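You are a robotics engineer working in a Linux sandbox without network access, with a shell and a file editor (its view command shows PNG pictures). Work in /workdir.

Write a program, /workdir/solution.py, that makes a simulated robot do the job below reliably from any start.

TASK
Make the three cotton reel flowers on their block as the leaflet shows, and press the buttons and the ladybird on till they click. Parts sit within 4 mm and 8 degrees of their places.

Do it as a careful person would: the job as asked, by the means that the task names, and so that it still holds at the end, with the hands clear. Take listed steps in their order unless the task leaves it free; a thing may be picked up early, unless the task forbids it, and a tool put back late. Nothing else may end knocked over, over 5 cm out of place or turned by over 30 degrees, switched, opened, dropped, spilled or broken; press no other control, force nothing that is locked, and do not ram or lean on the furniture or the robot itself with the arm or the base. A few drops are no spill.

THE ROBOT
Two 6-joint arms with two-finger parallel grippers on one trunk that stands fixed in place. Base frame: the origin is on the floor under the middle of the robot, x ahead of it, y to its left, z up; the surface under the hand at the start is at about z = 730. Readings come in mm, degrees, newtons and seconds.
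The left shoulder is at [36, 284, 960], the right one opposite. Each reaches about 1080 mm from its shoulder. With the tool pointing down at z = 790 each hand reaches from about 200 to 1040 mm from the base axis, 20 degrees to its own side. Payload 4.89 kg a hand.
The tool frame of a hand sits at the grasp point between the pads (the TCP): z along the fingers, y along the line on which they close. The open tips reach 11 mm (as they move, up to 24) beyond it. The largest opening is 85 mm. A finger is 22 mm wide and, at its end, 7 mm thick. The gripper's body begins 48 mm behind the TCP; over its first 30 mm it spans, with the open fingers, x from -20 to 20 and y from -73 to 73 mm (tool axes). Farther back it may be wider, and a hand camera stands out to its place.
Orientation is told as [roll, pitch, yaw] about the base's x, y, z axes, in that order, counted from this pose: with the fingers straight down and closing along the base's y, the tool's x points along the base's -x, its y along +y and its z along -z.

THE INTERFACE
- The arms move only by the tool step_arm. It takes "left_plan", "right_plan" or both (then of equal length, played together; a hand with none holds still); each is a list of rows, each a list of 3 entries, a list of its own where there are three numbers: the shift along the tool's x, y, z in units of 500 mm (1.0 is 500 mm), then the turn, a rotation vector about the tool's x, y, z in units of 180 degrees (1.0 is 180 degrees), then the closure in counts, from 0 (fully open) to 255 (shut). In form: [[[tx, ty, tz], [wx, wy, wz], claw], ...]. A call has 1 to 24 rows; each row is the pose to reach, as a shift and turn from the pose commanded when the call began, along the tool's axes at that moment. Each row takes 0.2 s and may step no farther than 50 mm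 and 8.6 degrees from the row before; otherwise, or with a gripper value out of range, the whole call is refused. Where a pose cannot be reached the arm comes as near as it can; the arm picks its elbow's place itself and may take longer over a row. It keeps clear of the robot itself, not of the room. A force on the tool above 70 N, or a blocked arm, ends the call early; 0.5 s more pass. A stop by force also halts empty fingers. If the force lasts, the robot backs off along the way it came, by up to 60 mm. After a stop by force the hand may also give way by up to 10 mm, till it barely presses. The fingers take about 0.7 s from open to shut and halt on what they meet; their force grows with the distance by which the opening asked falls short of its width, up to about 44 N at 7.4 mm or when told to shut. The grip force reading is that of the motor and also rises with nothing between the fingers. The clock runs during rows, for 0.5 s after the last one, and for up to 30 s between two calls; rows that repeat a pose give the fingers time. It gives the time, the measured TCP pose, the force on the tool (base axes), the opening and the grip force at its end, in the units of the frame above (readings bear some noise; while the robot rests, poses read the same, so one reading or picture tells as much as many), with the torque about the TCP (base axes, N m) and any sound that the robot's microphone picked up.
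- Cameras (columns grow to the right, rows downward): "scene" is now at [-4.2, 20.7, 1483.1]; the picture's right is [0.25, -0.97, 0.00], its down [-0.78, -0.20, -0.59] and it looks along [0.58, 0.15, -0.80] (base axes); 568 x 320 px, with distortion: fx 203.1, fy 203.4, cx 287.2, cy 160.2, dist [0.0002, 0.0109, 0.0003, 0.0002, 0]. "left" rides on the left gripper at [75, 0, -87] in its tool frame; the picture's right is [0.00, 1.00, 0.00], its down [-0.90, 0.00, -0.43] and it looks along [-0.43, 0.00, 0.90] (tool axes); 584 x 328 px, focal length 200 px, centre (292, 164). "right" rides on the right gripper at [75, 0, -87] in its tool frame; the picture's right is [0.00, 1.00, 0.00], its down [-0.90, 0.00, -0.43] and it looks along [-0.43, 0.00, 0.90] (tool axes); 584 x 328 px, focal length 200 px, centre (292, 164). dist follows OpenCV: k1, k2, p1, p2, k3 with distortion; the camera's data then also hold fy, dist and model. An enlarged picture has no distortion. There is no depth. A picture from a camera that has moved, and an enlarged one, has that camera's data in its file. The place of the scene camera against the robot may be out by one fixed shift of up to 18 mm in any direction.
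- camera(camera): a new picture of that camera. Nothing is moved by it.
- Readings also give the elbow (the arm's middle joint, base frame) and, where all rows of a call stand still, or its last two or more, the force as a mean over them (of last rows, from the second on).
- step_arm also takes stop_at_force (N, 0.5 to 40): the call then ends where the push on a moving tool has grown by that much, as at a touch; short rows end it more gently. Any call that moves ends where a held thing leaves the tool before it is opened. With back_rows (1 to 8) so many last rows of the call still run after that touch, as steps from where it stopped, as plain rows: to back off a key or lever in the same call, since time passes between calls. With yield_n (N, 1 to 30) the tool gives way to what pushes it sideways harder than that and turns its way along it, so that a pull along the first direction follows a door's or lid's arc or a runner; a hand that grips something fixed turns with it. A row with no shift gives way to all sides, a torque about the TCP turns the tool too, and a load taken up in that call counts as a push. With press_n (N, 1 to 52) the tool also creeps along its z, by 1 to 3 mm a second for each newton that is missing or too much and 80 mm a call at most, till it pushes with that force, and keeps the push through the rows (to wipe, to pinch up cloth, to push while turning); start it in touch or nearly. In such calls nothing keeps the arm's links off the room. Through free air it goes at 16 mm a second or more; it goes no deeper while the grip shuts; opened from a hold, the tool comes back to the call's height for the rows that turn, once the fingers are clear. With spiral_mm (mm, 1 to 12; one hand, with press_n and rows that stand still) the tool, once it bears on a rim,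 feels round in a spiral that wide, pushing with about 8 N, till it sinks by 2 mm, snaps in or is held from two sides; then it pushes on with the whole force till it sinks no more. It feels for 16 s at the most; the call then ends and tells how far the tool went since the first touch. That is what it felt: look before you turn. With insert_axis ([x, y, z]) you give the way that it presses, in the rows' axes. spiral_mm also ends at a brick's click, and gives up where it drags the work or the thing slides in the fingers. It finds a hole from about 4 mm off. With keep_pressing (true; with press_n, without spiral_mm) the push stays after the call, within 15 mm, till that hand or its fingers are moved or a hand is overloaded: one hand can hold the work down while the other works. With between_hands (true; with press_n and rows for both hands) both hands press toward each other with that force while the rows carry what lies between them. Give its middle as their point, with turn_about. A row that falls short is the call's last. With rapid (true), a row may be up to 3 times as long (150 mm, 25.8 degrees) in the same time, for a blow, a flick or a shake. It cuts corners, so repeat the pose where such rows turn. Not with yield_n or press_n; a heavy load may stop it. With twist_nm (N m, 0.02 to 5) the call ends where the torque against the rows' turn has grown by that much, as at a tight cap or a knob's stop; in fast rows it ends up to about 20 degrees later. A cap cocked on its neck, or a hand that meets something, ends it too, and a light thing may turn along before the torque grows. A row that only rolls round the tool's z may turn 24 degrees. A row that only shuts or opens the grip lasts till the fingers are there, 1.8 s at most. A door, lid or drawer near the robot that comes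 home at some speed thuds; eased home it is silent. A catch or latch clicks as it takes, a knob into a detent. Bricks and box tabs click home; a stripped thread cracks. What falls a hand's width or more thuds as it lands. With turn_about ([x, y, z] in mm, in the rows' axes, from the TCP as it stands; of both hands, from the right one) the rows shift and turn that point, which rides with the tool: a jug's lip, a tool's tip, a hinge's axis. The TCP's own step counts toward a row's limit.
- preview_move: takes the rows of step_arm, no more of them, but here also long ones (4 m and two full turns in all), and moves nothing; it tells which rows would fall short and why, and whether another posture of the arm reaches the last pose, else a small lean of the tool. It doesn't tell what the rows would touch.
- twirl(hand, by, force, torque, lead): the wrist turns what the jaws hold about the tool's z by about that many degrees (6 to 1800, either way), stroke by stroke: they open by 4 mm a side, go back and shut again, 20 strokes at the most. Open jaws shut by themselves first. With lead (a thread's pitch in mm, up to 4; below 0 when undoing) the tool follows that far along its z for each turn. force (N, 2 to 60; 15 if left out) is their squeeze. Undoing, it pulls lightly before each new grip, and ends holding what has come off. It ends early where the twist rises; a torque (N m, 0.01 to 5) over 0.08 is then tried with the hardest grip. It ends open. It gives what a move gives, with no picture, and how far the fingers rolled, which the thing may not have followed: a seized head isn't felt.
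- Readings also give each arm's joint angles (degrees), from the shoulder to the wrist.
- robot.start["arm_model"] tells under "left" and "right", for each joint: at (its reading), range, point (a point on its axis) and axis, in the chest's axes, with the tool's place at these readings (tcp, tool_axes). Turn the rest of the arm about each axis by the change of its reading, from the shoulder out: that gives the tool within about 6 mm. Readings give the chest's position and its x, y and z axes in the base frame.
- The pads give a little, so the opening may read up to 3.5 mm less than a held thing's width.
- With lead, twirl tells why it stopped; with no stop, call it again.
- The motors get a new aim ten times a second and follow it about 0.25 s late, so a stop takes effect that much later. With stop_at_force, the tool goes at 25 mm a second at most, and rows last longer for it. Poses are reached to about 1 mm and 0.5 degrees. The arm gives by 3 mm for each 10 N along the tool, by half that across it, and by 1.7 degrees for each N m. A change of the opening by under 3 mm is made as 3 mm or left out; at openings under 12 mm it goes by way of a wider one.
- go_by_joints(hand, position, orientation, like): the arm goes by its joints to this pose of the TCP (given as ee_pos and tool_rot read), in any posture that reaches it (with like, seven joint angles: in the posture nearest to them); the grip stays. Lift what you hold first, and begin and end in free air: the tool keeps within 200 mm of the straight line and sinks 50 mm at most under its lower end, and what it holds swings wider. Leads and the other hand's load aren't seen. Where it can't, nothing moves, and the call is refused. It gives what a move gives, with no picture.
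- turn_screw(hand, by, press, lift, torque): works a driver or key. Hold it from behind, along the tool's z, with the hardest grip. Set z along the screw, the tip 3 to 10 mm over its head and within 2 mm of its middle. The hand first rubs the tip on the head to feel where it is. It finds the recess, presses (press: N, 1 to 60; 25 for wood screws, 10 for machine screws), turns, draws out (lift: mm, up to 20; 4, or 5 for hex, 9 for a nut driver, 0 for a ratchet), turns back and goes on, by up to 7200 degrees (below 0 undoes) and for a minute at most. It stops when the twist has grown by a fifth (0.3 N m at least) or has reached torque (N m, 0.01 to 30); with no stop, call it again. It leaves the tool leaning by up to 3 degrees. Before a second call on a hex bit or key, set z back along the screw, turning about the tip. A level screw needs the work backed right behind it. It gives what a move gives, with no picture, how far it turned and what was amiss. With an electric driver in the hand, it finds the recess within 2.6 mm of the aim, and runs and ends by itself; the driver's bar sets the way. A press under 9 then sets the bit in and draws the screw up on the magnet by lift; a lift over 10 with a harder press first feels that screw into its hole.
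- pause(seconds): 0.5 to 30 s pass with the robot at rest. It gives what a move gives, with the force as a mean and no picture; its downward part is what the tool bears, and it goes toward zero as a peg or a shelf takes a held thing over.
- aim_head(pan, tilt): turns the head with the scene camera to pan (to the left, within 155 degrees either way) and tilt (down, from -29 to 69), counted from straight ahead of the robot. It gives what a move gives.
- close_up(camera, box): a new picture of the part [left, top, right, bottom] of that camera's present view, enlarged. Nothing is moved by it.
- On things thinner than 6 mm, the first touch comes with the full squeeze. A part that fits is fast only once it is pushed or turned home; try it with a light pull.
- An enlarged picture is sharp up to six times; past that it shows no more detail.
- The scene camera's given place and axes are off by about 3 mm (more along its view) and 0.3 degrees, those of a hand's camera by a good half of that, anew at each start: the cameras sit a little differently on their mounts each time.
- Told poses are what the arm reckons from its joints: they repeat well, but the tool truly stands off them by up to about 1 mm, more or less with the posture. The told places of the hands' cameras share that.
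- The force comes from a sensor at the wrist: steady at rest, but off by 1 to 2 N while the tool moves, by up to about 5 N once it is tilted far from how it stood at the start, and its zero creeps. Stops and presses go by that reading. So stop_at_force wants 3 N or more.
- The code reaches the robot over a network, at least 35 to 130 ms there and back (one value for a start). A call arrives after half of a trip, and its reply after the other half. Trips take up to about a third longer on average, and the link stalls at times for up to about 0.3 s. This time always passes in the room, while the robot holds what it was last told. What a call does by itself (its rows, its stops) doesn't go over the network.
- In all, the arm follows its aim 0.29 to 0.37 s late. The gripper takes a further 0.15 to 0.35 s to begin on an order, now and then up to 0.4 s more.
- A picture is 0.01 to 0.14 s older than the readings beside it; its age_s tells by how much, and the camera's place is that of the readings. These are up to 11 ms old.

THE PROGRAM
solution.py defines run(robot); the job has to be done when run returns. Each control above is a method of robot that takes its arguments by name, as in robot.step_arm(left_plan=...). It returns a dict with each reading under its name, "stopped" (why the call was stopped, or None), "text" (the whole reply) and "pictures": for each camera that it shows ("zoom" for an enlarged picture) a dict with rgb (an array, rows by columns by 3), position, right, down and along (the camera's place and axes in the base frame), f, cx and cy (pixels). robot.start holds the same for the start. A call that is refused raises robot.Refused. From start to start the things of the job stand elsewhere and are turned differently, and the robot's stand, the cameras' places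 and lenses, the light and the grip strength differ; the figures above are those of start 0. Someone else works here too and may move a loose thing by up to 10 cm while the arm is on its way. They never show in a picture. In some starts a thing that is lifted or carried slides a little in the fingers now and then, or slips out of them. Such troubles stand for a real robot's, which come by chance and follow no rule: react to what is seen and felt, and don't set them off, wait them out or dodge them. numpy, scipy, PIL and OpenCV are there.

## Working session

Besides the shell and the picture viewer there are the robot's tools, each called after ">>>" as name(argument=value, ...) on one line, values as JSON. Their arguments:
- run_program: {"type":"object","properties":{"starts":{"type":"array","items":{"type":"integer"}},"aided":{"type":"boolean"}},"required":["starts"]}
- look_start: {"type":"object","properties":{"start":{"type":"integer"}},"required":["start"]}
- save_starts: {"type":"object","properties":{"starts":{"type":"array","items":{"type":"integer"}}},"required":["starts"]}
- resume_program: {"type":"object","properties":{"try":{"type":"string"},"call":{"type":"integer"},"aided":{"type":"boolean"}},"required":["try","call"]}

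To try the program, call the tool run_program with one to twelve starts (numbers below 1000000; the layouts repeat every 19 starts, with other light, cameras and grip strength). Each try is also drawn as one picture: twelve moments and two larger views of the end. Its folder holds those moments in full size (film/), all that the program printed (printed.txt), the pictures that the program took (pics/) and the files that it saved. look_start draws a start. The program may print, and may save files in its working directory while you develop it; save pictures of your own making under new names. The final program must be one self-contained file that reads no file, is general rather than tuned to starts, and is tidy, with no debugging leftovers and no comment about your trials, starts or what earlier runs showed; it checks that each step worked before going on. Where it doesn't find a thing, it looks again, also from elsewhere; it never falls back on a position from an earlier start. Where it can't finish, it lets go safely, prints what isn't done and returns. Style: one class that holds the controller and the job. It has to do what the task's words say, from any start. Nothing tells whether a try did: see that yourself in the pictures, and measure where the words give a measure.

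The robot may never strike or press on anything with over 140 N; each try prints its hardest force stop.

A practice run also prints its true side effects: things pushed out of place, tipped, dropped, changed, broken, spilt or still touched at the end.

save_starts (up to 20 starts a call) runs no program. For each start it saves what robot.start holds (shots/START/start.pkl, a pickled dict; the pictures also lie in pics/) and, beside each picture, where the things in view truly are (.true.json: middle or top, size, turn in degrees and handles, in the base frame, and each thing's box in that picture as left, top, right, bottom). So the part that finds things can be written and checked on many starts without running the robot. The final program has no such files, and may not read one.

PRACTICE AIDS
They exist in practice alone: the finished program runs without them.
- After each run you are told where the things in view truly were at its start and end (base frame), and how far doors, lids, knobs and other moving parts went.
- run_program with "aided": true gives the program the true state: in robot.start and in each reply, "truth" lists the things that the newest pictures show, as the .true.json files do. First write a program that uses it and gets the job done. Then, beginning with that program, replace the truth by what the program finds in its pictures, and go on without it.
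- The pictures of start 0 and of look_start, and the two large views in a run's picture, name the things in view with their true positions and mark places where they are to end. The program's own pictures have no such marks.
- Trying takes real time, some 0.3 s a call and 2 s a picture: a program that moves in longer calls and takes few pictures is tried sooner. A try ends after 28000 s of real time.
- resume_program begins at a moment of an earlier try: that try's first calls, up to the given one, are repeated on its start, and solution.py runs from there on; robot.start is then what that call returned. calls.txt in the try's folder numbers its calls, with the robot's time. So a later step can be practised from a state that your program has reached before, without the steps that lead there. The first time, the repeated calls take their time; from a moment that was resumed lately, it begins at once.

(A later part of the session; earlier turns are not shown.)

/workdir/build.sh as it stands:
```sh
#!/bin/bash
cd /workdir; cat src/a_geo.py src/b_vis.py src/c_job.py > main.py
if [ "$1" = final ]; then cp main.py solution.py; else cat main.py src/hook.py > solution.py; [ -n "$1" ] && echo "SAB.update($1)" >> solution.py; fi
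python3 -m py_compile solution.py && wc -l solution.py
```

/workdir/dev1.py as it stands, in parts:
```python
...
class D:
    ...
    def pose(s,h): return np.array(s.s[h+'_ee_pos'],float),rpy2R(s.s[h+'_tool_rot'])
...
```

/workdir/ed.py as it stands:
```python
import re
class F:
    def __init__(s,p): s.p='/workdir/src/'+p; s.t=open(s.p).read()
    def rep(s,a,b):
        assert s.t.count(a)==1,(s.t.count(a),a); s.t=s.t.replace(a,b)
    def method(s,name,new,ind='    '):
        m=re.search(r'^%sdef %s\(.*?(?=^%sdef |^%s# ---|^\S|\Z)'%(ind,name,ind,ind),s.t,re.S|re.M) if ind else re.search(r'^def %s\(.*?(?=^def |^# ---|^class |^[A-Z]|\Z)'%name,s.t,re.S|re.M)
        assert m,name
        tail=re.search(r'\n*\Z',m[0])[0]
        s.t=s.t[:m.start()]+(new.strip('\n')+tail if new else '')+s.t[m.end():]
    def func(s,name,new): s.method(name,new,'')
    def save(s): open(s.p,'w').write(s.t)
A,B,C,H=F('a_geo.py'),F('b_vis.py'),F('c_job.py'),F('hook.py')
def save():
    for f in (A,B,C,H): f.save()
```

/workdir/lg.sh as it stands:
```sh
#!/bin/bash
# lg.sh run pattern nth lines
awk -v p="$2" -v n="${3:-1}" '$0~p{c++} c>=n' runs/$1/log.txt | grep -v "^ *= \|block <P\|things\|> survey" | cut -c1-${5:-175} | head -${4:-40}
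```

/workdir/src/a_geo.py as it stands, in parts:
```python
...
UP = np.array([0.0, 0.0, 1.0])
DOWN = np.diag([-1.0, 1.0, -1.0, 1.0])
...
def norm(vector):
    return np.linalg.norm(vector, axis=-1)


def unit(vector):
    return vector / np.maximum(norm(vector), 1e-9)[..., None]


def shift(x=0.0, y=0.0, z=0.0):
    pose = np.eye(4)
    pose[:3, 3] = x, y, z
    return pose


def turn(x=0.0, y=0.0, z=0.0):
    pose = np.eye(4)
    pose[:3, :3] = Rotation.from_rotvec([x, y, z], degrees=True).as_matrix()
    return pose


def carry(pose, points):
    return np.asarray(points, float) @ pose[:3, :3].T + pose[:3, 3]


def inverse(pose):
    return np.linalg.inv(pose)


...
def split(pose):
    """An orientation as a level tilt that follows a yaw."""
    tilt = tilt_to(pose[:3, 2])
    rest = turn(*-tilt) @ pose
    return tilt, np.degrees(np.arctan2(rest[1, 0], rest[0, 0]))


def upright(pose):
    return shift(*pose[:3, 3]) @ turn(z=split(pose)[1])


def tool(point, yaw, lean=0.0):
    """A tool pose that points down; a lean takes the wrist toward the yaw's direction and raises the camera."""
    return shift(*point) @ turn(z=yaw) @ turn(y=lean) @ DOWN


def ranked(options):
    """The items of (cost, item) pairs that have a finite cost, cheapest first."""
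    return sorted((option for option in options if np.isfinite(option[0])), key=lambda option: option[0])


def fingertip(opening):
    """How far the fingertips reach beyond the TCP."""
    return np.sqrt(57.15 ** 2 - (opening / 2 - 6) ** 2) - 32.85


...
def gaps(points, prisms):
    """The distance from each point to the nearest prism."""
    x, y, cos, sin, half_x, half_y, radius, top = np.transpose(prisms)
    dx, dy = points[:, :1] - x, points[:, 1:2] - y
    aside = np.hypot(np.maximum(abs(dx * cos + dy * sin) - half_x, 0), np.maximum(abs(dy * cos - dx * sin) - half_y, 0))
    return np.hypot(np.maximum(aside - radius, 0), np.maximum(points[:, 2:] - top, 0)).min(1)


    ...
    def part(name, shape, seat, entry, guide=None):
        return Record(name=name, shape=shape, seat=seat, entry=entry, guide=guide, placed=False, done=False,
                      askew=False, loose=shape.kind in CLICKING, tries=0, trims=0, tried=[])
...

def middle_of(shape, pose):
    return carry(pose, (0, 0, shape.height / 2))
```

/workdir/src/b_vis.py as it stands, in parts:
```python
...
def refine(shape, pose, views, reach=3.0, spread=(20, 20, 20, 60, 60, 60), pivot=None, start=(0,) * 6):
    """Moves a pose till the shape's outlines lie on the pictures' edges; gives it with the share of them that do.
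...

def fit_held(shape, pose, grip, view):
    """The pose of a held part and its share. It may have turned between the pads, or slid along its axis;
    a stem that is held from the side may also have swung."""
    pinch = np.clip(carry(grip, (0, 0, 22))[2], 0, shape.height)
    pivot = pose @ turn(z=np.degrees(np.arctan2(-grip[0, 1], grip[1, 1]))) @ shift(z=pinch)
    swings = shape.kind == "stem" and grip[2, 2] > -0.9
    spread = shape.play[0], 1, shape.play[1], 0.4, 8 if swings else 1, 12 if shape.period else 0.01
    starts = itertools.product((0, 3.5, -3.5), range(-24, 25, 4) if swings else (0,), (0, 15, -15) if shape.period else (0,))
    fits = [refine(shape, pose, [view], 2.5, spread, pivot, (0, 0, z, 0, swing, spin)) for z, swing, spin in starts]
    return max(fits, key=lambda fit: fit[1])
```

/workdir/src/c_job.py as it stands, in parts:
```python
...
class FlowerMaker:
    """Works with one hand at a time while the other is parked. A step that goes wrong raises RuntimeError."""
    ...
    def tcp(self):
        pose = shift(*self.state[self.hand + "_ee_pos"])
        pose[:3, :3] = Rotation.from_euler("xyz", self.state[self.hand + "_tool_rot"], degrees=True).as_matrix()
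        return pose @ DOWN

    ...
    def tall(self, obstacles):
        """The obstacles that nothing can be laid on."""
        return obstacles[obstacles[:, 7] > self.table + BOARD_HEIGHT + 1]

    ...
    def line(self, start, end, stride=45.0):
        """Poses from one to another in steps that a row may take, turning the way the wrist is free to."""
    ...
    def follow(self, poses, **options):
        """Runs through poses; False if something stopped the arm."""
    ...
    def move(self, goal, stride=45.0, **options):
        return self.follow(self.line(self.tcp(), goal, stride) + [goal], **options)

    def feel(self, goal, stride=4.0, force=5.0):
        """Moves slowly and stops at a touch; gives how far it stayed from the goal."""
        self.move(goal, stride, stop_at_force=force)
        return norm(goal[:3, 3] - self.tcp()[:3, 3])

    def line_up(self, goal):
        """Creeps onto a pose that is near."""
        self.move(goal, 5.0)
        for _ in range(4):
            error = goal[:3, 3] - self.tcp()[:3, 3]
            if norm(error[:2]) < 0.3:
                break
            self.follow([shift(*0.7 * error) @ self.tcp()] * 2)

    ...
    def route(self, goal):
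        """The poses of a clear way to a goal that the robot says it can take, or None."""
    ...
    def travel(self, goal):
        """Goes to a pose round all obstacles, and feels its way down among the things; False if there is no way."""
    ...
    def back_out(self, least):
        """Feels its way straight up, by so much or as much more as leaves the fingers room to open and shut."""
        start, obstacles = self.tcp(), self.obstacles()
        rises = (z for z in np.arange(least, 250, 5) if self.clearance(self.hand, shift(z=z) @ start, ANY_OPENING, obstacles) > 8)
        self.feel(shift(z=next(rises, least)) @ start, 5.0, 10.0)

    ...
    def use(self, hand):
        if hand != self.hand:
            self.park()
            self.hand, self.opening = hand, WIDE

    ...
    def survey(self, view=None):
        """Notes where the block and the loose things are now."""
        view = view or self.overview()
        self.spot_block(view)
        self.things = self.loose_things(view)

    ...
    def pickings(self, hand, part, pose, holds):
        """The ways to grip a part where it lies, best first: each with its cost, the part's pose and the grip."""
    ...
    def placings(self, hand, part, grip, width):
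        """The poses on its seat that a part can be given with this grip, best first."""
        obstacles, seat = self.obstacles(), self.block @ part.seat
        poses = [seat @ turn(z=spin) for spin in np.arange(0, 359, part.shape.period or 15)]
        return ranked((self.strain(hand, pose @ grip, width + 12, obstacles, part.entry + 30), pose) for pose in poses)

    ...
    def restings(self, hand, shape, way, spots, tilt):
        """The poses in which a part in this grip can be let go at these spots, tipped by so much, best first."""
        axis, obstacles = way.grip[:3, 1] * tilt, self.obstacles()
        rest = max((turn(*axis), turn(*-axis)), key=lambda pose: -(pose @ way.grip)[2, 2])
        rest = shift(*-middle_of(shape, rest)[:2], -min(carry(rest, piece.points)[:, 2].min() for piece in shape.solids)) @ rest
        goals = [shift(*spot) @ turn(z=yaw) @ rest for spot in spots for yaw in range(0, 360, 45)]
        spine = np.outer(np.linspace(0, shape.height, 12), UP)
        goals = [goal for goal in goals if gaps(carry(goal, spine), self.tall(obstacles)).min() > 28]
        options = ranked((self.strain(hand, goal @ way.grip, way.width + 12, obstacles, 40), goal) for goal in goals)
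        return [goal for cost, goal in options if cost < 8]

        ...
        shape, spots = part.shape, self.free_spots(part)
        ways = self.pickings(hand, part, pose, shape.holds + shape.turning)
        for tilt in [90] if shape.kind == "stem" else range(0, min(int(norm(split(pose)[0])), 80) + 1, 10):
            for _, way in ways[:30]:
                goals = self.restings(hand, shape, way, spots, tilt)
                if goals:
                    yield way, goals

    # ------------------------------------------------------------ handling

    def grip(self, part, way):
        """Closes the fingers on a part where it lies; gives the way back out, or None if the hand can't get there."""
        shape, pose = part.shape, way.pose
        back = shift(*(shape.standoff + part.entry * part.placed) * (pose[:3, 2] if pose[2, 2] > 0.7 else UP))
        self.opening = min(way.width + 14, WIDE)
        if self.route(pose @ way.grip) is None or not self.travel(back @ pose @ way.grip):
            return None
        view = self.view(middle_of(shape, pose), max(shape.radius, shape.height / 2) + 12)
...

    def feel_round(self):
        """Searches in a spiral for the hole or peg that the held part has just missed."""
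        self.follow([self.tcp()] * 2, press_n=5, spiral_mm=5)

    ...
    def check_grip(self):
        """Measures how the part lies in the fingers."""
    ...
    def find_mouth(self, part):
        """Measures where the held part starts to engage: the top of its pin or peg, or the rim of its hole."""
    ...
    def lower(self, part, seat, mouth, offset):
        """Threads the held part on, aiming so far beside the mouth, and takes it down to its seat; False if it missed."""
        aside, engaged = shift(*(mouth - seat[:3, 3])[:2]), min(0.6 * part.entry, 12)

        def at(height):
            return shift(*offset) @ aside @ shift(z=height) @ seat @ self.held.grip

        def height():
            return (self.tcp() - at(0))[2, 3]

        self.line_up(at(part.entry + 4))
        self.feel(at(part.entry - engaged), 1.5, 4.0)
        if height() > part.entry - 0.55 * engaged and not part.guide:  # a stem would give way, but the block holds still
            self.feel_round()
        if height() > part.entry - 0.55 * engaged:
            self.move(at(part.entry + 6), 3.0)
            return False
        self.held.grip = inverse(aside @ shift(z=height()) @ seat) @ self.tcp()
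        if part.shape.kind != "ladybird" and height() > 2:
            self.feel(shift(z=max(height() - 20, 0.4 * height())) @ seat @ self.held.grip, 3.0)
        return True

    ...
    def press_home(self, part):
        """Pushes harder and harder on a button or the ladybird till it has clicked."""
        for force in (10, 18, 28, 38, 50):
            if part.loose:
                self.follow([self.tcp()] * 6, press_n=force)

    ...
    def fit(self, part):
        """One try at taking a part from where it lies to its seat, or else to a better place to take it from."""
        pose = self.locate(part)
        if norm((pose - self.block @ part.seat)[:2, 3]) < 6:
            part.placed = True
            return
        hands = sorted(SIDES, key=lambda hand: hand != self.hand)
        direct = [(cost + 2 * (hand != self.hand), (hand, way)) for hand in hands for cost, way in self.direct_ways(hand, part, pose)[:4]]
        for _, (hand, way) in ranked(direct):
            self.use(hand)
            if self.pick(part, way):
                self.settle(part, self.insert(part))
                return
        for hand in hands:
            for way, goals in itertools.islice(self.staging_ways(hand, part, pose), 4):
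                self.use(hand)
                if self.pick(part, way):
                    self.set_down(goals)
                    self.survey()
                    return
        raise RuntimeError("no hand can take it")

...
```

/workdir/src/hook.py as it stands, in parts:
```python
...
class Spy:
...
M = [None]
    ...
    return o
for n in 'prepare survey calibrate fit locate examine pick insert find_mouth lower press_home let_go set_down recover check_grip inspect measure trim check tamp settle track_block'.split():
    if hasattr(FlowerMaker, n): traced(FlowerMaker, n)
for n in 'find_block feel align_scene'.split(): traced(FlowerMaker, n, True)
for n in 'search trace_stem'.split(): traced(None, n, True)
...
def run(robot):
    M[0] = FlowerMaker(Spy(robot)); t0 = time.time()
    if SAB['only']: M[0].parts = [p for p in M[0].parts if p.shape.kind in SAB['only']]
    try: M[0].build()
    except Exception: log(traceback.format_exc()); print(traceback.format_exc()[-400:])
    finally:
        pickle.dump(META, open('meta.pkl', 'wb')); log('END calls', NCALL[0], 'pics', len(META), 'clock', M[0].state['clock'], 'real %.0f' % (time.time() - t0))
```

```bash
cd /workdir && python3 - <<'E'
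from ed import *
B.func('fit_held','''
def fit_held(shape, pose, grip, view):
    """The pose of a held part and its share. It may have turned between the pads or slid along its axis.
    A stem that is held from the side may also have swung, which is believed only if it suits clearly better."""
    pinch = np.clip(carry(grip, (0, 0, 22))[2], 0, shape.height)
    pivot = pose @ turn(z=np.degrees(np.arctan2(-grip[0, 1], grip[1, 1]))) @ shift(z=pinch)
    swings = [(1, 0)] + [(8, angle) for angle in range(-24, 25, 4) if shape.kind == "stem" and from_side(grip)]
    fits = []
    for z, (play, swing), spin in itertools.product((0, 3.5, -3.5), swings, (0, 15, -15) if shape.period else (0,)):
        spread = shape.play[0], 1, shape.play[1], 0.4, play, 12 if shape.period else 0.01
        seen, share = refine(shape, pose, [view], 2.5, spread, pivot, (0, 0, z, 0, swing, spin))
        fits.append((seen, share - 0.1 * (play > 1)))
    return max(fits, key=lambda fit: fit[1])
''')
A.rep('''def middle_of(shape, pose):
    return carry(pose, (0, 0, shape.height / 2))
''','''def middle_of(shape, pose):
    return carry(pose, (0, 0, shape.height / 2))


def spine_of(shape, pose):
    return carry(pose, np.outer(np.linspace(0, shape.height, 15), UP))


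def from_side(grip):
    return grip[2, 2] > -0.9


def rolling_strokes(centre, radius, away, camera_side, lean=15.0):
    """Pairs of tool poses between which the shut fingertips roll a cylinder away from a wall, each with the distance
    gained so far. The tips lean away from the wall, and reach over the cylinder only as far as it has made room."""
    sin, cos = np.sin(np.radians(lean)), np.cos(np.radians(lean))
    normal, slope = away * sin + UP * cos, away * cos - UP * sin
    yaw = np.degrees(np.arctan2(away[1], away[0])) + 90 * (1 + camera_side)
    strokes, gained = [], 0.0
    while gained < 35:
        overlap = min((radius * (1 + sin) + gained - 1) / cos, 19)
        point = centre + gained * away + (radius + fingertip(0)) * normal + (11 - overlap) * slope
        start = tool(point, yaw, -camera_side * lean)
        gained += overlap - 1
        strokes.append((start, shift(*(overlap - 1) * (away + slope)) @ start, gained))
    return strokes
''')
C.rep('''    def line_up(self, goal):''','''    def press(self, poses, force, **options):
        """Runs through poses while pushing straight down."""
        self.follow(poses, press_n=force, insert_axis=list(-self.tcp()[2, :3]), **options)

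    def line_up(self, goal):''')
C.rep("self.follow([self.tcp()] * 2, press_n=5, spiral_mm=5)","self.press([self.tcp()] * 2, 5, spiral_mm=5)")
C.rep("self.follow([self.tcp()] * 6, press_n=force)","self.press([self.tcp()] * 6, force)")
C.rep('''        spine = np.outer(np.linspace(0, shape.height, 12), UP)
        goals = [goal for goal in goals if gaps(carry(goal, spine), self.tall(obstacles)).min() > 28]
''','''        goals = [goal for goal in goals if gaps(spine_of(shape, goal), self.tall(obstacles)).min() > 28]
''')
C.rep('''    # ------------------------------------------------------------ handling
''','''    def rollings(self, hand, part, pose):
        """The series of strokes with which a hand can roll a lying stem or reel to where it has more room, best first."""
        shape, obstacles, options = part.shape, self.obstacles(), []
        if shape.kind not in ("stem", "reel") or abs(pose[2, 2]) > 0.5:
            return []
        spine, across = spine_of(shape, pose), unit(np.cross(UP, pose[:3, 2]))
        for away in (across, -across):
            cramps = [np.maximum(shape.radius - 1 - gaps(spine + far * away, obstacles), 0).sum() for far in range(42)]
            for count, (_, _, gained) in enumerate(rolling_strokes(spine[0], shape.radius, away, 1), 1):
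                grips = self.pickings(hand, part, shift(*(gained - 3) * away) @ pose, shape.holds + shape.turning)
                if not grips:
                    continue
                for (number, centre), side in itertools.product(list(enumerate(spine))[2:-3], (1, -1)):
                    strokes = rolling_strokes(centre, shape.radius, away, side)[:count]
                    ends = shift(*4 * away) @ strokes[0][0], strokes[-1][1]
                    strain = max(self.strain(hand, shift(z=2) @ end, 0, obstacles, 40) for end in ends)
                    options.append((sum(cramps[:int(gained)]) / 10 + grips[0][0] + strain + abs(number - 6.5) / 2, strokes))
        return [strokes for _, strokes in ranked(options)]

    # ------------------------------------------------------------ handling
''')
C.rep('''    def feel_round(self):''','''    def roll(self, strokes):
        """Rolls a part along under the tips of the shut fingers; False if the hand can't get there."""
        self.opening = 0
        if self.route(strokes[0][0]) is None or not self.travel(shift(z=40) @ strokes[0][0]):
            return False
        for start, end, _ in strokes:
            self.line_up(shift(z=5) @ start)
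            self.feel(shift(z=-3) @ start, 1.5, 4.0)
            if self.tcp()[2, 3] > start[2, 3] + 3:
                break
            self.press([self.tcp()] * 3 + self.line(self.tcp(), end @ inverse(start) @ self.tcp(), 2.5), 6)
            self.move(shift(z=8) @ self.tcp(), 2.0)
        self.back_out(20)
        return True

    def feel_round(self):''')
C.rep('''        raise RuntimeError("no hand can take it")''','''        for hand in hands:
            for strokes in self.rollings(hand, part, pose)[:6]:
                self.use(hand)
                if self.roll(strokes):
                    self.survey()
                    return
        raise RuntimeError("no hand can take it")''')
C.rep('''        if height() > part.entry - 0.55 * engaged and not part.guide:  # a stem would give way, but the block holds still
            self.feel_round()
''','''        if height() > part.entry - 0.55 * engaged and not part.guide and not from_side(self.held.grip):
            self.feel_round()  # only where neither the part nor what it goes on would give way
''')
C.method('insert','''
    def hover(self, part, mouth):
        """Holds the part upright just above its mouth, measured anew in the fingers; gives its pose on the seat."""
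        for _ in range(3):
            for _, seat in self.placings(self.hand, part, self.held.grip, self.held.width)[:6]:
                above = shift(*mouth - seat[:3, 3] + 18 * UP) @ seat @ self.held.grip
                if self.route(seat @ self.held.grip) and self.travel(above):
                    break
            else:
                raise RuntimeError("there is no way to its seat")
            self.check_grip()
            if norm(split(self.tcp() @ inverse(self.held.grip))[0]) < 5:
                return seat
        raise RuntimeError("it sits askew in the fingers")

    def insert(self, part):
        """Takes the held part to its pin, peg or hole and threads it on; gives its pose on the seat."""
        row = [np.array([x, 0, 0]) for x in (0, 1.2, -1.2, 2.4, -2.4, 3.6, -3.6)]
        ring = [1.3 * np.array([np.cos(a), np.sin(a), 0]) for a in np.radians([60, 240, 120, 300])]
        for offsets in (row[:1], row, row[:1] + ring):
            mouth = self.find_mouth(part)
            seat = self.hover(part, mouth)
            facing_tool = upright(self.tcp() @ DOWN)[:3, :3]
            if any(self.lower(part, seat, mouth, facing_tool @ offset) for offset in offsets):
                return seat
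        raise RuntimeError("it did not go on")
''')
H.rep("tamp settle track_block'","tamp settle track_block roll'")
H.rep("'find_block feel align_scene'","'find_block feel align_scene rollings'")
save()
E
./build.sh; python3 - <<'E'
exec(open('dv.py').read().split("if __name__")[0])
for side in (1,-1):
    for a,b,g in rolling_strokes(np.array([0,0,4.]),4,np.array([1.,0,0]),side):
        print(side,'edges',carry(a,[(11,0,fingertip(0)),(-11,0,fingertip(0))]).ravel(),'end',carry(b,[(11,0,fingertip(0)),(-11,0,fingertip(0))]).ravel(),'%.1f'%g,'z',a[:3,2])
E
grep -n "^> recover\|^> fit" runs/025_start6/log.txt | head -8;  grep -n "^> recover\|^> fit" runs/025_start15/log.txt | head -4; grep -n "^> recover\|^> fit" runs/025_start18/log.txt | head -4
```

```text
1775 solution.py
1 edges [18.25 -0.    3.25 -3.    0.    8.94] end [24.5  -0.    2.43  3.25  0.    8.12] 3.2 z [-0.26  0.   -0.97]
1 edges [18.25 -0.    4.1  -3.    0.    9.8 ] end [30.96 -0.    2.43  9.71  0.    8.12] 9.6 z [-0.26  0.   -0.97]
1 edges [18.25 -0.    5.84 -3.    0.   11.53] end [44.13 -0.    2.43 22.88  0.    8.12] 22.8 z [-0.26  0.   -0.97]
1 edges [26.74 -0.    7.09  5.49  0.   12.78] end [62.13 -0.    2.43 40.88  0.    8.12] 40.8 z [-0.26  0.   -0.97]
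-1 edges [-3.    0.    8.94 18.25  0.    3.25] end [ 3.25  0.    8.12 24.5   0.    2.43] 3.2 z [-0.26  0.   -0.97]
-1 edges [-3.    0.    9.8  18.25  0.    4.1 ] end [ 9.71  0.    8.12 30.96  0.    2.43] 9.6 z [-0.26  0.   -0.97]
-1 edges [-3.    0.   11.53 18.25  0.    5.84] end [22.88  0.    8.12 44.13  0.    2.43] 22.8 z [-0.26  0.   -0.97]
-1 edges [ 5.49  0.   12.78 26.74  0.    7.09] end [40.88  0.    8.12 62.13  0.    2.43] 40.8 z [-0.26  0.   -0.97]
13:> fit short stem #60 left
31:> recover #89 left
41:> fit short stem #108 left
86:> fit long stem #166 left
104:> recover #191 left
110:> fit long stem #199 left
119:> recover #215 left
124:> fit long stem #224 left
13:> fit short stem #60 left
31:> recover #88 left
37:> fit short stem #96 left
46:> recover #112 left
13:> fit short stem #60 left
31:> recover #88 left
37:> fit short stem #96 left
46:> recover #112 left
```

```bash
cd /workdir && ./build.sh "only=('stem',)"
```

```text
1776 solution.py
```

>>> resume_program(try="025_start15", call=90, aided=true)

```text
start 15: the program ran to its end; ended at 140 s after 4 calls; force stops 0; side effects: none; picture: runs/026_start15/film.png
truly, at the start (base frame, mm): flower block middle [459.0, 133.0, 751.0], turned 42.0 degrees; short green stem middle [569.0, 321.0, 801.0], turned 91.0 degrees; pink cotton reel middle [507.0, 332.0, 758.0], turned 146.0 degrees; pink tin flower middle [563.0, -202.0, 744.0], turned -96.0 degrees; long green stem middle [568.0, 437.0, 828.0], turned 91.0 degrees; purple cotton reel middle [485.0, 435.0, 758.0], turned 87.0 degrees; purple tin flower middle [520.0, -293.0, 741.0], turned 97.0 degrees; medium green stem middle [569.0, 379.0, 814.0], turned 91.0 degrees; orange cotton reel middle [437.0,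 371.0, 758.0], turned -59.0 degrees; orange tin flower middle [335.0, -246.0, 741.0], turned 171.0 degrees; yellow button middle [484.0, -93.0, 743.0], turned -86.0 degrees; yellow button middle [411.0, -259.0, 743.0], turned 77.0 degrees; yellow button middle [641.0, -190.0, 735.0], turned -162.0 degrees; wooden ladybird middle [414.0, -104.0, 745.0], turned -18.0 degrees; flower leaflet middle [714.0, 101.0, 863.0], turned -89.0 degrees; stem board middle [473.0, 377.0, 747.0], turned -89.0 degrees
truly, at the end (base frame, mm): flower block middle [459.0, 133.0, 751.0], turned 42.0 degrees; short green stem middle [445.0, 208.0, 734.0], turned 132.0 degrees; pink cotton reel middle [507.0, 332.0, 758.0], turned 146.0 degrees; pink tin flower middle [563.0, -202.0, 744.0], turned -96.0 degrees; long green stem middle [568.0, 437.0, 828.0], turned 91.0 degrees; purple cotton reel middle [485.0, 435.0, 758.0], turned 87.0 degrees; purple tin flower middle [520.0, -293.0, 741.0], turned 97.0 degrees; medium green stem middle [569.0, 379.0, 814.0], turned 91.0 degrees; orange cotton reel middle [437.0, 371.0, 758.0], turned -59.0 degrees; orange tin flower middle [335.0, -246.0, 741.0], turned 171.0 degrees; yellow button middle [484.0, -93.0, 743.0], turned -86.0 degrees; yellow button middle [411.0, -259.0, 743.0], turned 77.0 degrees; yellow button middle [641.0, -190.0, 735.0], turned -162.0 degrees; wooden ladybird middle [414.0, -104.0, 745.0], turned -18.0 degrees
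  tiles = [self.view(np.array([540, y, self.table]), 240, "scene") for y in (560, 280, 0, -260)]
             ~~~~~~~~~^^^^^^^^^^^^^^^^^^^^^^^^^^^^^^^^^^^^^^^^^^^^^^
  File "solution.py", line 1734, in view
    v = _view(self, point, half, camera); pic, truth = self.robot.last
  File "solution.py", line 990, in view
    lens = self.cameras[camera]
           ~~~~~~~~~~~~^^^^^^^^
KeyError: 'scene'
```

>>> resume_program(try="025_start18", call=90, aided=true)

```text
start 18: the program ran to its end; ended at 131 s after 3 calls; force stops 0; side effects: none; picture: runs/027_start18/film.png
truly, at the start (base frame, mm): flower block middle [436.0, 71.0, 751.0], turned 47.0 degrees; short green stem middle [535.0, 272.0, 801.0], turned 90.0 degrees; pink cotton reel middle [385.0, 343.0, 758.0], turned -166.0 degrees; pink tin flower middle [468.0, -299.0, 744.0], turned 98.0 degrees; long green stem middle [535.0, 388.0, 828.0], turned 90.0 degrees; purple cotton reel middle [307.0, 287.0, 758.0], turned -113.0 degrees; purple tin flower middle [631.0, -220.0, 736.0], turned 28.0 degrees; medium green stem middle [535.0, 330.0, 814.0], turned 90.0 degrees; orange cotton reel middle [329.0, 475.0, 750.0], turned 118.0 degrees; orange tin flower middle [525.0, -181.0, 744.0], turned 90.0 degrees; yellow button middle [385.0, -116.0, 735.0], turned 4.0 degrees; yellow button middle [541.0, -327.0, 743.0], turned -81.0 degrees; yellow button middle [310.0, -287.0, 743.0], turned 125.0 degrees; wooden ladybird middle [348.0, -188.0, 745.0], turned 17.0 degrees; flower leaflet middle [676.0, 50.0, 863.0], turned -90.0 degrees; petal board middle [440.0, -230.0, 734.0], turned -90.0 degrees
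truly, at the end (base frame, mm): flower block middle [436.0, 71.0, 751.0], turned 47.0 degrees; short green stem middle [575.0, 182.0, 738.0], turned -155.0 degrees; pink cotton reel middle [385.0, 343.0, 758.0], turned -166.0 degrees; pink tin flower middle [468.0, -299.0, 744.0], turned 98.0 degrees; long green stem middle [535.0, 388.0, 828.0], turned 90.0 degrees; purple cotton reel middle [307.0, 287.0, 758.0], turned -113.0 degrees; purple tin flower middle [631.0, -220.0, 736.0], turned 28.0 degrees; medium green stem middle [535.0, 330.0, 814.0], turned 90.0 degrees; orange cotton reel middle [329.0, 475.0, 750.0], turned 118.0 degrees; orange tin flower middle [525.0, -181.0, 744.0], turned 90.0 degrees; yellow button middle [385.0, -116.0, 735.0], turned 4.0 degrees; yellow button middle [541.0, -327.0, 743.0], turned -81.0 degrees; yellow button middle [310.0, -287.0, 743.0], turned 125.0 degrees; wooden ladybird middle [348.0, -188.0, 745.0], turned 17.0 degrees
  tiles = [self.view(np.array([540, y, self.table]), 240, "scene") for y in (560, 280, 0, -260)]
             ~~~~~~~~~^^^^^^^^^^^^^^^^^^^^^^^^^^^^^^^^^^^^^^^^^^^^^^
  File "solution.py", line 1734, in view
    v = _view(self, point, half, camera); pic, truth = self.robot.last
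  File "solution.py", line 990, in view
    lens = self.cameras[camera]
           ~~~~~~~~~~~~^^^^^^^^
KeyError: 'scene'
```

```bash
cd /workdir && python3 - <<'E'
from ed import *
H.rep('''    M[0] = FlowerMaker(Spy(robot)); t0''','''    for cam in ('scene', 'left', 'right'):
        if cam not in robot.start.setdefault('pictures', {}): robot.start['pictures'][cam] = robot.camera(camera=cam)['pictures'][cam]; NCALL[0] += 1
    M[0] = FlowerMaker(Spy(robot)); t0''')
save()
E
./build.sh "only=('stem',)"
```

```text
1778 solution.py
```

>>> resume_program(try="025_start15", call=90, aided=true)

```text
start 15: the program ran to its end; ended at 558 s after 309 calls; force stops 0; side effects: none; picture: runs/028_start15/film.png
truly, at the start (base frame, mm): flower block middle [459.0, 133.0, 751.0], turned 42.0 degrees; short green stem middle [569.0, 321.0, 801.0], turned 91.0 degrees; pink cotton reel middle [507.0, 332.0, 758.0], turned 146.0 degrees; pink tin flower middle [563.0, -202.0, 744.0], turned -96.0 degrees; long green stem middle [568.0, 437.0, 828.0], turned 91.0 degrees; purple cotton reel middle [485.0, 435.0, 758.0], turned 87.0 degrees; purple tin flower middle [520.0, -293.0, 741.0], turned 97.0 degrees; medium green stem middle [569.0, 379.0, 814.0], turned 91.0 degrees; orange cotton reel middle [437.0, 371.0, 758.0], turned -59.0 degrees; orange tin flower middle [335.0, -246.0, 741.0], turned 171.0 degrees; yellow button middle [484.0, -93.0, 743.0], turned -86.0 degrees; yellow button middle [411.0, -259.0, 743.0], turned 77.0 degrees; yellow button middle [641.0, -190.0, 735.0], turned -162.0 degrees; wooden ladybird middle [414.0, -104.0, 745.0], turned -18.0 degrees; flower leaflet middle [714.0, 101.0, 863.0], turned -89.0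 degrees; stem board middle [473.0, 377.0, 747.0], turned -89.0 degrees
truly, at the end (base frame, mm): flower block middle [459.0, 133.0, 751.0], turned 42.0 degrees; short green stem middle [398.0, 78.0, 799.0], turned -35.0 degrees; pink cotton reel middle [507.0, 331.0, 758.0], turned 146.0 degrees; pink tin flower middle [563.0, -202.0, 744.0], turned -96.0 degrees; long green stem middle [459.0, 133.0, 826.0], turned 28.0 degrees; purple cotton reel middle [485.0, 435.0, 758.0], turned 87.0 degrees; purple tin flower middle [520.0, -293.0, 741.0], turned 97.0 degrees; medium green stem middle [520.0, 188.0, 813.0], turned 43.0 degrees; orange cotton reel middle [437.0, 370.0, 758.0], turned -59.0 degrees; orange tin flower middle [335.0, -246.0, 741.0], turned 171.0 degrees; yellow button middle [484.0, -93.0, 743.0], turned -86.0 degrees; yellow button middle [411.0, -259.0, 743.0], turned 77.0 degrees; yellow button middle [641.0, -190.0, 735.0], turned -162.0 degrees; wooden ladybird middle [414.0, -104.0, 745.0], turned -18.0 degrees
All three flowers and the ladybird are in place.
```

```bash
cd /workdir && ./lg.sh 028_start15 "^> fit short" 1 42 190
```

```text
> fit short stem #63 left
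  > locate short stem #63 left
    > examine stem [431.9 200.1 743.7] #63 left
      - trace_stem stem (view view view) [431.9 200.1 743.7] = (<P [401.9 170.3 733.2] t90.1 y-92.1> 0.82)
  - rollings left short stem <P [401.9 170.3 733.2] t90.1 y-92.1> = [58]
  > roll [4] #79 left
    #85 {'stop_at_force': 4.0} [435.0, 218.6, 758.5] F [-0.2, 0.1, 1.5] op 0.0 stopped in row 7 (left hand): the force on the tool changed by as much as was asked; the c []
    - feel <T [435.1 218.6 755.3] t15.0 y-48.1> 1.50 4.00 = 3.17
    #86 {'press_n': 6, 'insert_axis': [np.float64(0.2621891786408648), np.float64(0.005052791461780337), np.float64(0.9650032662649763)]} [431.2, 222.6, 757.6] F [0.0, 0.1, 5.0] op 0.0  []
    #90 {'stop_at_force': 4.0} [435.2, 218.4, 759.5] F [-0.4, -0.1, 1.1] op 0.0 stopped in row 6 (left hand): the force on the tool changed by as much as was asked; the c []
    - feel <T [435.1 218.6 756.2] t15.0 y-48.1> 1.50 4.00 = 3.33
    #91 {'press_n': 6, 'insert_axis': [np.float64(0.26050450864264835), np.float64(-0.00337012840533836), np.float64(0.9654667488895636)]} [426.6, 227.9, 757.6] F [-0.3, -0.4, 4.4] op 0.0  [
    #98 {'stop_at_force': 4.0} [435.7, 218.0, 761.4] F [-0.3, 0.0, 1.1] op 0.0 stopped in row 6 (left hand): the force on the tool changed by as much as was asked; the c []
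    - feel <T [435.1 218.6 757.9] t15.0 y-48.1> 1.50 4.00 = 3.58
    #99 {'press_n': 6, 'insert_axis': [np.float64(0.2554457579357905), np.float64(0.003374843429703553), np.float64(0.9668174983855196)]} [418.1, 237.6, 757.8] F [0.4, 0.7, 3.1] op 0.0  []
    #106 {'stop_at_force': 4.0} [429.7, 224.9, 761.8] F [-0.1, -0.3, 0.8] op 0.0 stopped in row 7 (left hand): the force on the tool changed by as much as was asked; the c []
    - feel <T [429.5 224.9 759.2] t15.0 y-48.1> 1.50 4.00 = 2.64
    #107 {'press_n': 6, 'insert_axis': [np.float64(0.26050450864264835), np.float64(-0.00337012840533836), np.float64(0.9654667488895636)]} [406.0, 251.3, 756.4] F [-0.8, 0.4, 3.4] op 0.0  [
    - feel <T [406.2 251.6 783.2] t15.1 y-48.1> 5.00 10.00 = 0.73
    !! MOVED short green stem [445. 208. 734.] [419. 237. 734.] 90
> fit short stem #115 left
  > locate short stem #115 left
    > examine stem [406.4 228.7 743.7] #115 left
      - trace_stem stem (view view view) [406.4 228.7 743.7] = (<P [376.1 198.9 733.8] t90.1 y-79.4> 0.84)
  > pick short stem <T [421.7 239.8 757. ] t18.1 y-138.1> #131 left
    ~ refine stem [42] by [-0.1  0.1 -0. ] [0. 0. 0.] share 0.88 err [-0.6  0.  -0.3] tilt 90.1/90 yaw 0.0
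    - feel <T [421.6 239.9 756.9] t18.1 y-138.1> = 0.55
    - feel <T [421.8 239.7 827.4] t18.2 y-138.0> 5.00 15.00 = 0.20
  > insert short stem #139 left
    > find_mouth short stem #139 left
      > track_block (view view) #149 left
        - find_block (view view) = True
    > check_grip #153 left
      ~ held stem 47 by [0.2 0.3 0.2] [0.2 0.5 0. ] share 0.93 err [ 0.3 -0.  -0.6] tilt 0.6/0 yaw 0.0
    > lower short stem <P [397.8  78.6 741.7] t0.0 y11.8> [397.8  78.6 765.7] [0. 0. 0.] #154 left
      - feel <T [413.8  61.2 814.9] t71.5 y-46.5> 1.50 4.00 = 0.79
      - feel <T [414.5  61.3 807.6] t71.4 y-46.7> 3.00 = 0.11
  > settle short stem <P [397.8  78.6 741.7] t0.0 y11.8> #161 left
    #162 {'stop_at_force': 5} [414.5, 61.3, 803.0] F [-3.1, 0.1, -2.1] op 8.0 stopped in row 3 (left hand): the force on the tool changed by as much as was asked; the c []
    - feel <T [414.5  61.3 800.9] t71.4 y-46.7> 4.00 5 = 2.06
    > press_home short stem #162 left
    > let_go 49.00 #162 left
```

>>> resume_program(try="025_start18", call=90, aided=true)

```text
start 18: the program ran to its end; ended at 584 s after 337 calls; force stops 0; side effects: none; picture: runs/029_start18/film.png
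truly, at the start (base frame, mm): flower block middle [436.0, 71.0, 751.0], turned 47.0 degrees; short green stem middle [535.0, 272.0, 801.0], turned 90.0 degrees; pink cotton reel middle [385.0, 343.0, 758.0], turned -166.0 degrees; pink tin flower middle [468.0, -299.0, 744.0], turned 98.0 degrees; long green stem middle [535.0, 388.0, 828.0], turned 90.0 degrees; purple cotton reel middle [307.0, 287.0, 758.0], turned -113.0 degrees; purple tin flower middle [631.0, -220.0, 736.0], turned 28.0 degrees; medium green stem middle [535.0, 330.0, 814.0], turned 90.0 degrees; orange cotton reel middle [329.0, 475.0, 750.0], turned 118.0 degrees; orange tin flower middle [525.0, -181.0, 744.0], turned 90.0 degrees; yellow button middle [385.0, -116.0, 735.0], turned 4.0 degrees; yellow button middle [541.0, -327.0, 743.0], turned -81.0 degrees; yellow button middle [310.0, -287.0, 743.0], turned 125.0 degrees; wooden ladybird middle [348.0, -188.0, 745.0], turned 17.0 degrees; flower leaflet middle [676.0, 50.0, 863.0], turned -90.0 degrees; petal board middle [440.0, -230.0, 734.0], turned -90.0 degrees
truly, at the end (base frame, mm): flower block middle [436.0, 71.0, 751.0], turned 47.0 degrees; short green stem middle [380.0, 11.0, 799.0], turned 106.0 degrees; pink cotton reel middle [385.0, 343.0, 758.0], turned -166.0 degrees; pink tin flower middle [468.0, -299.0, 744.0], turned 98.0 degrees; long green stem middle [436.0, 71.0, 826.0], turned 77.0 degrees; purple cotton reel middle [307.0, 287.0, 758.0], turned -113.0 degrees; purple tin flower middle [631.0, -220.0, 736.0], turned 28.0 degrees; medium green stem middle [492.0, 131.0, 813.0], turned 92.0 degrees; orange cotton reel middle [329.0, 475.0, 750.0], turned 118.0 degrees; orange tin flower middle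 [525.0, -181.0, 744.0], turned 90.0 degrees; yellow button middle [385.0, -116.0, 735.0], turned 4.0 degrees; yellow button middle [541.0, -327.0, 743.0], turned -81.0 degrees; yellow button middle [310.0, -287.0, 743.0], turned 125.0 degrees; wooden ladybird middle [348.0, -188.0, 745.0], turned 17.0 degrees
All three flowers and the ladybird are in place.
```

>>> resume_program(try="025_start6", call=193, aided=true)

```text
start 6: the program ran to its end; ended at 2475 s after 1762 calls; force stops 0; side effects: rf stem b on the floor; picture: runs/030_start6/film.png
truly, at the start (base frame, mm): flower block middle [472.0, 66.0, 751.0], turned -95.0 degrees; short green stem middle [585.0, 272.0, 801.0], turned 90.0 degrees; pink cotton reel middle [490.0, 388.0, 758.0], turned 48.0 degrees; pink tin flower middle [633.0, -281.0, 743.0], turned 125.0 degrees; long green stem middle [585.0, 388.0, 828.0], turned 90.0 degrees; purple cotton reel middle [394.0, 407.0, 758.0], turned 3.0 degrees; purple tin flower middle [366.0, -237.0, 744.0], turned -125.0 degrees; medium green stem middle [585.0, 330.0, 814.0], turned 90.0 degrees; orange cotton reel middle [493.0, 318.0, 758.0], turned -97.0 degrees; orange tin flower middle [575.0, -181.0, 744.0], turned 90.0 degrees; yellow button middle [387.0, -145.0, 743.0], turned -63.0 degrees; yellow button middle [444.0, -201.0, 743.0], turned -106.0 degrees; yellow button middle [459.0, -349.0, 735.0], turned -95.0 degrees; wooden ladybird middle [553.0, -120.0, 742.0], turned 32.0 degrees; flower leaflet middle [726.0, 50.0, 863.0], turned -90.0 degrees; petal board middle [490.0, -230.0, 734.0], turned -90.0 degrees
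truly, at the end (base frame, mm): flower block middle [358.0, -61.0, 751.0], turned -45.0 degrees; short green stem middle [300.0, -3.0, 799.0], turned 138.0 degrees; pink cotton reel middle [489.0, 391.0, 758.0], turned 49.0 degrees; pink tin flower middle [651.0, -296.0, 742.0], turned 143.0 degrees; long green stem middle [440.0, -401.0, 4.0], turned -97.0 degrees; purple cotton reel middle [393.0, 408.0, 758.0], turned 3.0 degrees; purple tin flower middle [375.0, -290.0, 744.0], turned -118.0 degrees; medium green stem middle [584.0, 334.0, 814.0], turned 91.0 degrees; orange cotton reel middle [493.0, 321.0, 758.0], turned -96.0 degrees; orange tin flower middle [575.0, -206.0, 744.0], turned 98.0 degrees; yellow button middle [383.0, -196.0, 743.0], turned -54.0 degrees; yellow button middle [449.0, -243.0, 743.0], turned -97.0 degrees; yellow button middle [466.0, -387.0, 735.0], turned -115.0 degrees; wooden ladybird middle [550.0, -126.0, 737.0], turned 22.0 degrees
short stem: it sits askew in the fingers
getting clear: it slipped out of the fingers
short stem: the arm was held up on its way
short stem: the arm was held up on its way
short stem: the fingers did not close on it
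short stem: the arm was held up on its way
long stem: it was not found
long stem: it was not found
long stem: it was not found
long stem: it was not found
long stem: it was not found
long stem: it was not found
long stem: it was not found
long stem: it was not found
long stem: it was not found
long stem: it was not found
long stem: it was not found
long stem: it was not found
Not done: long stem, medium stem
```

```bash
cd /workdir && grep -v "^ *= \|block <P\|things\|> survey\|track_block\|find_block\|- feel\|insert_axis\|SLID" runs/030_start6/log.txt | sed -n 4,112p | cut -c1-165 | sed 's/the force on the tool changed.*//; s/stopped in row/stop/'
```

```text
  - align_scene = True
> fit short stem #61 left
  > locate short stem #61 left
    > examine stem [613.5 130.5 744.1] #61 left
      - trace_stem stem (view view view) [613.5 130.5 744.1] = (<P [617.2  76.5 734.9] t89.8 y22.4> 0.74)
  - rollings left short stem <P [617.2  76.5 734.9] t89.8 y22.4> = [42]
  > roll [4] #77 left
    #91 {'stop_at_force': 4.0} [608.8, 134.9, 759.9] F [-0.3, 0.9, 0.3] op 0.0 stop 7 (left hand): 
    #96 {'stop_at_force': 4.0} [608.5, 135.0, 761.5] F [-0.3, 0.2, 0.1] op 0.0 stop 7 (left hand): 
    #104 {'stop_at_force': 4.0} [600.6, 135.6, 762.7] F [-0.2, -0.2, 0.1] op 0.0 stop 7 (left hand): 
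    !! MOVED short green stem [479. 148. 799.] [473. 149. 799.] 0
    !! MOVED long green stem [623. 141. 734.] [593. 144. 734.] 90
> fit short stem #113 left
  > locate short stem #113 left
    > examine stem [588.  337.1 818.4] #113 left
      - trace_stem stem (view view view) [588.  337.1 818.4] = (None 0.00)
    > examine stem [584.8 150.7 744.1] #128 left
      - trace_stem stem (view view view) [584.8 150.7 744.1] = (<P [586.6  78.5 734. ] t90.1 y-66.0> 0.61)
  > pick short stem <T [592.  140.  758.5] t18.1 y-95.0> #144 left
    ~ refine stem [49] by [-0.  0. -0.] [ 0. -0. -0.] share 0.81 err [-1.5 -8.7 -0.2] tilt 90.1/90 yaw 0.0
  > insert short stem #152 left
    > find_mouth short stem #152 left
    > check_grip #168 left
      ~ held stem 55 by [-0.4 -0.2 -0. ] [-0. -0. -0.] share 0.17 err [-0.4 -0.4 46.9] tilt 0.7/2 yaw 0.0
> recover #169 left
  > set_down [1] #169 left
    #172 {} [542.4, 134.1, 864.9] F [-0.9, 0.3, -1.2] op 0.0 stop 10 (left hand): the held thing left the tool; the commanded pose is now the []
> recover #172 left
    !! MOVED long green stem [455. 195. 803.] [514. 272. 742.] 90
> fit short stem #180 left
  > locate short stem #180 left
    > examine stem [521.5 265.9 744.1] #180 left
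      - trace_stem stem (view view view) [521.5 265.9 744.1] = (<P [588.9 237.2 742.5] t90.0 y45.7> 0.61)
  > pick short stem <T [533.  262.4 765.7] t18.0 y-24.3> #197 left
    ~ refine stem [67] by [ 0.   0.1 -0. ] [-0.  0. -0.] share 0.83 err [ 22.9 -11.4   0.5] tilt 90.0/90 yaw 0.0
  > insert short stem #205 left
    > find_mouth short stem #205 left
      !! MOVED flower block [469.  69. 751.] [446.   1. 751.] 0
    #231 {'stop_at_force': 15} [451.7, 66.0, 854.0] F [-2.2, 0.5, -2.4] op 8.0 stop 2 (left hand): 
> recover #231 left
  > set_down [1] #231 left
    #239 {'stop_at_force': 5.0} [532.3, 262.3, 764.8] F [0.0, -0.4, 0.5] op 8.0 stop 15 (left hand): 
    > let_go 70 #239 left
    !! MOVED long green stem [403.   6. 828.] [513. 272. 742.] 90
> fit short stem #247 left
  > locate short stem #247 left
    > examine stem [521.  265.7 744.1] #247 left
      - trace_stem stem (view view view) [521.  265.7 744.1] = (<P [581.9 239.1 743. ] t90.4 y-24.4> 0.65)
  > pick short stem <T [526.1 264.7 765.8] t18.4 y-24.7> #264 left
    ~ refine stem [88] by [ 0.   0.1 -0. ] [-0.  0.  0.] share 0.79 err [17.1 -9.1  0.6] tilt 90.4/90 yaw 0.0
  > insert short stem #272 left
    > find_mouth short stem #272 left
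      !! MOVED flower block [446.   1. 751.] [412. -47. 751.] 0
      !! MOVED pink tin flower [ 633. -281.  743.] [ 650. -296.  742.] 21
      !! MOVED purple tin flower [ 366. -237.  744.] [ 375. -287.  744.] 0
      !! MOVED orange tin flower [ 575. -181.  744.] [ 575. -205.  744.] 0
      !! MOVED wooden ladybird [ 553. -120.  742.] [ 550. -126.  737.] 0
      !! MOVED petal board [ 490. -230.  734.] [ 498. -267.  734.] 0
    #298 {'stop_at_force': 15} [400.6, 15.7, 854.1] F [-2.1, 0.6, -0.8] op 8.0 stop 2 (left hand): 
> recover #298 left
  > set_down [1] #298 left
    #307 {'stop_at_force': 5.0} [526.0, 264.6, 765.9] F [0.5, -1.0, 0.8] op 8.0 stop 14 (left hand): 
    > let_go 70 #307 left
    !! MOVED long green stem [349. -46. 821.] [513. 272. 742.] 90
> fit short stem #315 left
  > locate short stem #315 left
    > examine stem [519.6 266.  744.1] #315 left
      - trace_stem stem (view view view) [519.6 266.  744.1] = (<P [587.  234.5 742.4] t90.2 y-92.4> 0.77)
  > pick short stem <T [531.9 261.5 765.4] t18.2 y-26.1> #332 left
    ~ refine stem [109] by [ 0.   0.1 -0. ] [-0. -0.  0.] share 0.82 err [ 22.8 -12.3   0.1] tilt 90.2/90 yaw 0.0
> recover #339 left
    !! MOVED long green stem [513. 272. 742.] [453. 310. 742.] 90
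> fit short stem #347 left
  > locate short stem #347 left
    > examine stem [459.2 304.2 744.1] #347 left
      - trace_stem stem (view view view) [459.2 304.2 744.1] = (<P [394.9 337.8 742. ] t89.7 y0.8> 0.66)
  > pick short stem <T [429.  321.2 764.9] t0.3 y153.9> #363 left
    ~ refine stem [121] by [-0.1 -0.2  0. ] [-0.  0.  0.] share 0.80 err [-7.   2.6  0.2] tilt 89.7/90 yaw 0.0
  > set_down [26] #371 left
    #381 {'stop_at_force': 5.0} [552.2, 39.0, 756.8] F [0.4, 0.4, 0.5] op 7.6 stop 15 (left hand): 
    > let_go 70 #381 left
    !! MOVED long green stem [453. 310. 742.] [530.  52. 734.] 90
> fit short stem #389 left
  > locate short stem #389 left
    > examine stem [514.   55.2 744.1] #389 left
      - trace_stem stem (view view view) [514.   55.2 744.1] = (<P [451.3  91.4 733.7] t89.9 y-31.0> 0.71)
  > pick short stem <T [524.1  54.3 758.5] t17.9 y152.9> #405 right
    ~ refine stem [133] by [0.2 0.4 0. ] [ 0. -0. -0.] share 0.70 err [-27.7  13.9  -0.2] tilt 89.9/90 yaw 0.0
  > insert short stem #413 right
    > find_mouth short stem #413 right
      !! MOVED flower block [412. -47. 751.] [359. -62. 751.] 0
    > check_grip #440 right
      ~ held stem 143 by [ 0.1 -0.1 -0. ] [ 0. -0.  0.] share 0.51 err [ -0.6  -1.9 -30.6] tilt 0.1/31 yaw 0.0
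    > lower short stem <P [300.7  -4.4 742.1] t0.0 y-134.6> [300.7  -4.4 766.1] [0. 0. 0.] #441 right
      #444 {'stop_at_force': 4.0} [315.7, 14.3, 854.1] F [-1.1, -1.6, 1.8] op 8.0 stop 3 (right hand): 
    > find_mouth short stem #445 right
    > check_grip #459 right
      ~ held stem 148 by [ 0.1 -0.1 -0. ] [ 0.  -0.1 -0. ] share 0.52 err [ -0.5  -1.8 -31. ] tilt 0.2/33 yaw 0.0
    > lower short stem <P [300.7  -4.3 742.1] t0.0 y-134.7> [300.7  -4.3 766.1] [0. 0. 0.] #460 right
      #465 {'stop_at_force': 4.0} [315.6, 14.4, 852.9] F [-2.1, -2.3, 1.4] op 8.0 stop 3 (right hand): 
    > lower short stem <P [300.7  -4.3 742.1] t0.0 y-134.7> [300.7  -4.3 766.1] [0.8 0.9 0. ] #466 right
      #472 {'stop_at_force': 4.0} [317.8, 16.3, 852.5] F [-0.5, -0.5, -1.2] op 4.8 stop 3 (right hand): 
      #473 {} [316.8, 16.1, 854.8] F [-0.5, -0.4, -1.4] op 4.8  ['heard: thud, thud, thud']
    > lower short stem <P [300.7  -4.3 742.1] t0.0 y-134.7> [300.7  -4.3 766.1] [-0.8 -0.9  0. ] #473 right
      #479 {'stop_at_force': 4.0} [315.7, 14.1, 850.8] F [-0.5, -0.9, -0.4] op 4.8 stop 3 (right hand): 
    > lower short stem <P [300.7  -4.3 742.1] t0.0 y-134.7> [300.7  -4.3 766.1] [1.6 1.8 0. ] #480 right
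      #483 {'stop_at_force': 4.0} [317.3, 16.5, 851.7] F [-0.9, -0.7, -1.3] op 4.8 stop 3 (right hand): 
    > lower short stem <P [300.7  -4.3 742.1] t0.0 y-134.7> [300.7  -4.3 766.1] [-1.6 -1.8  0. ] #484 right
      #487 {'stop_at_force': 4.0} [314.4, 13.0, 851.0] F [-0.4, -0.6, 0.8] op 4.8 stop 4 (right hand): 
```

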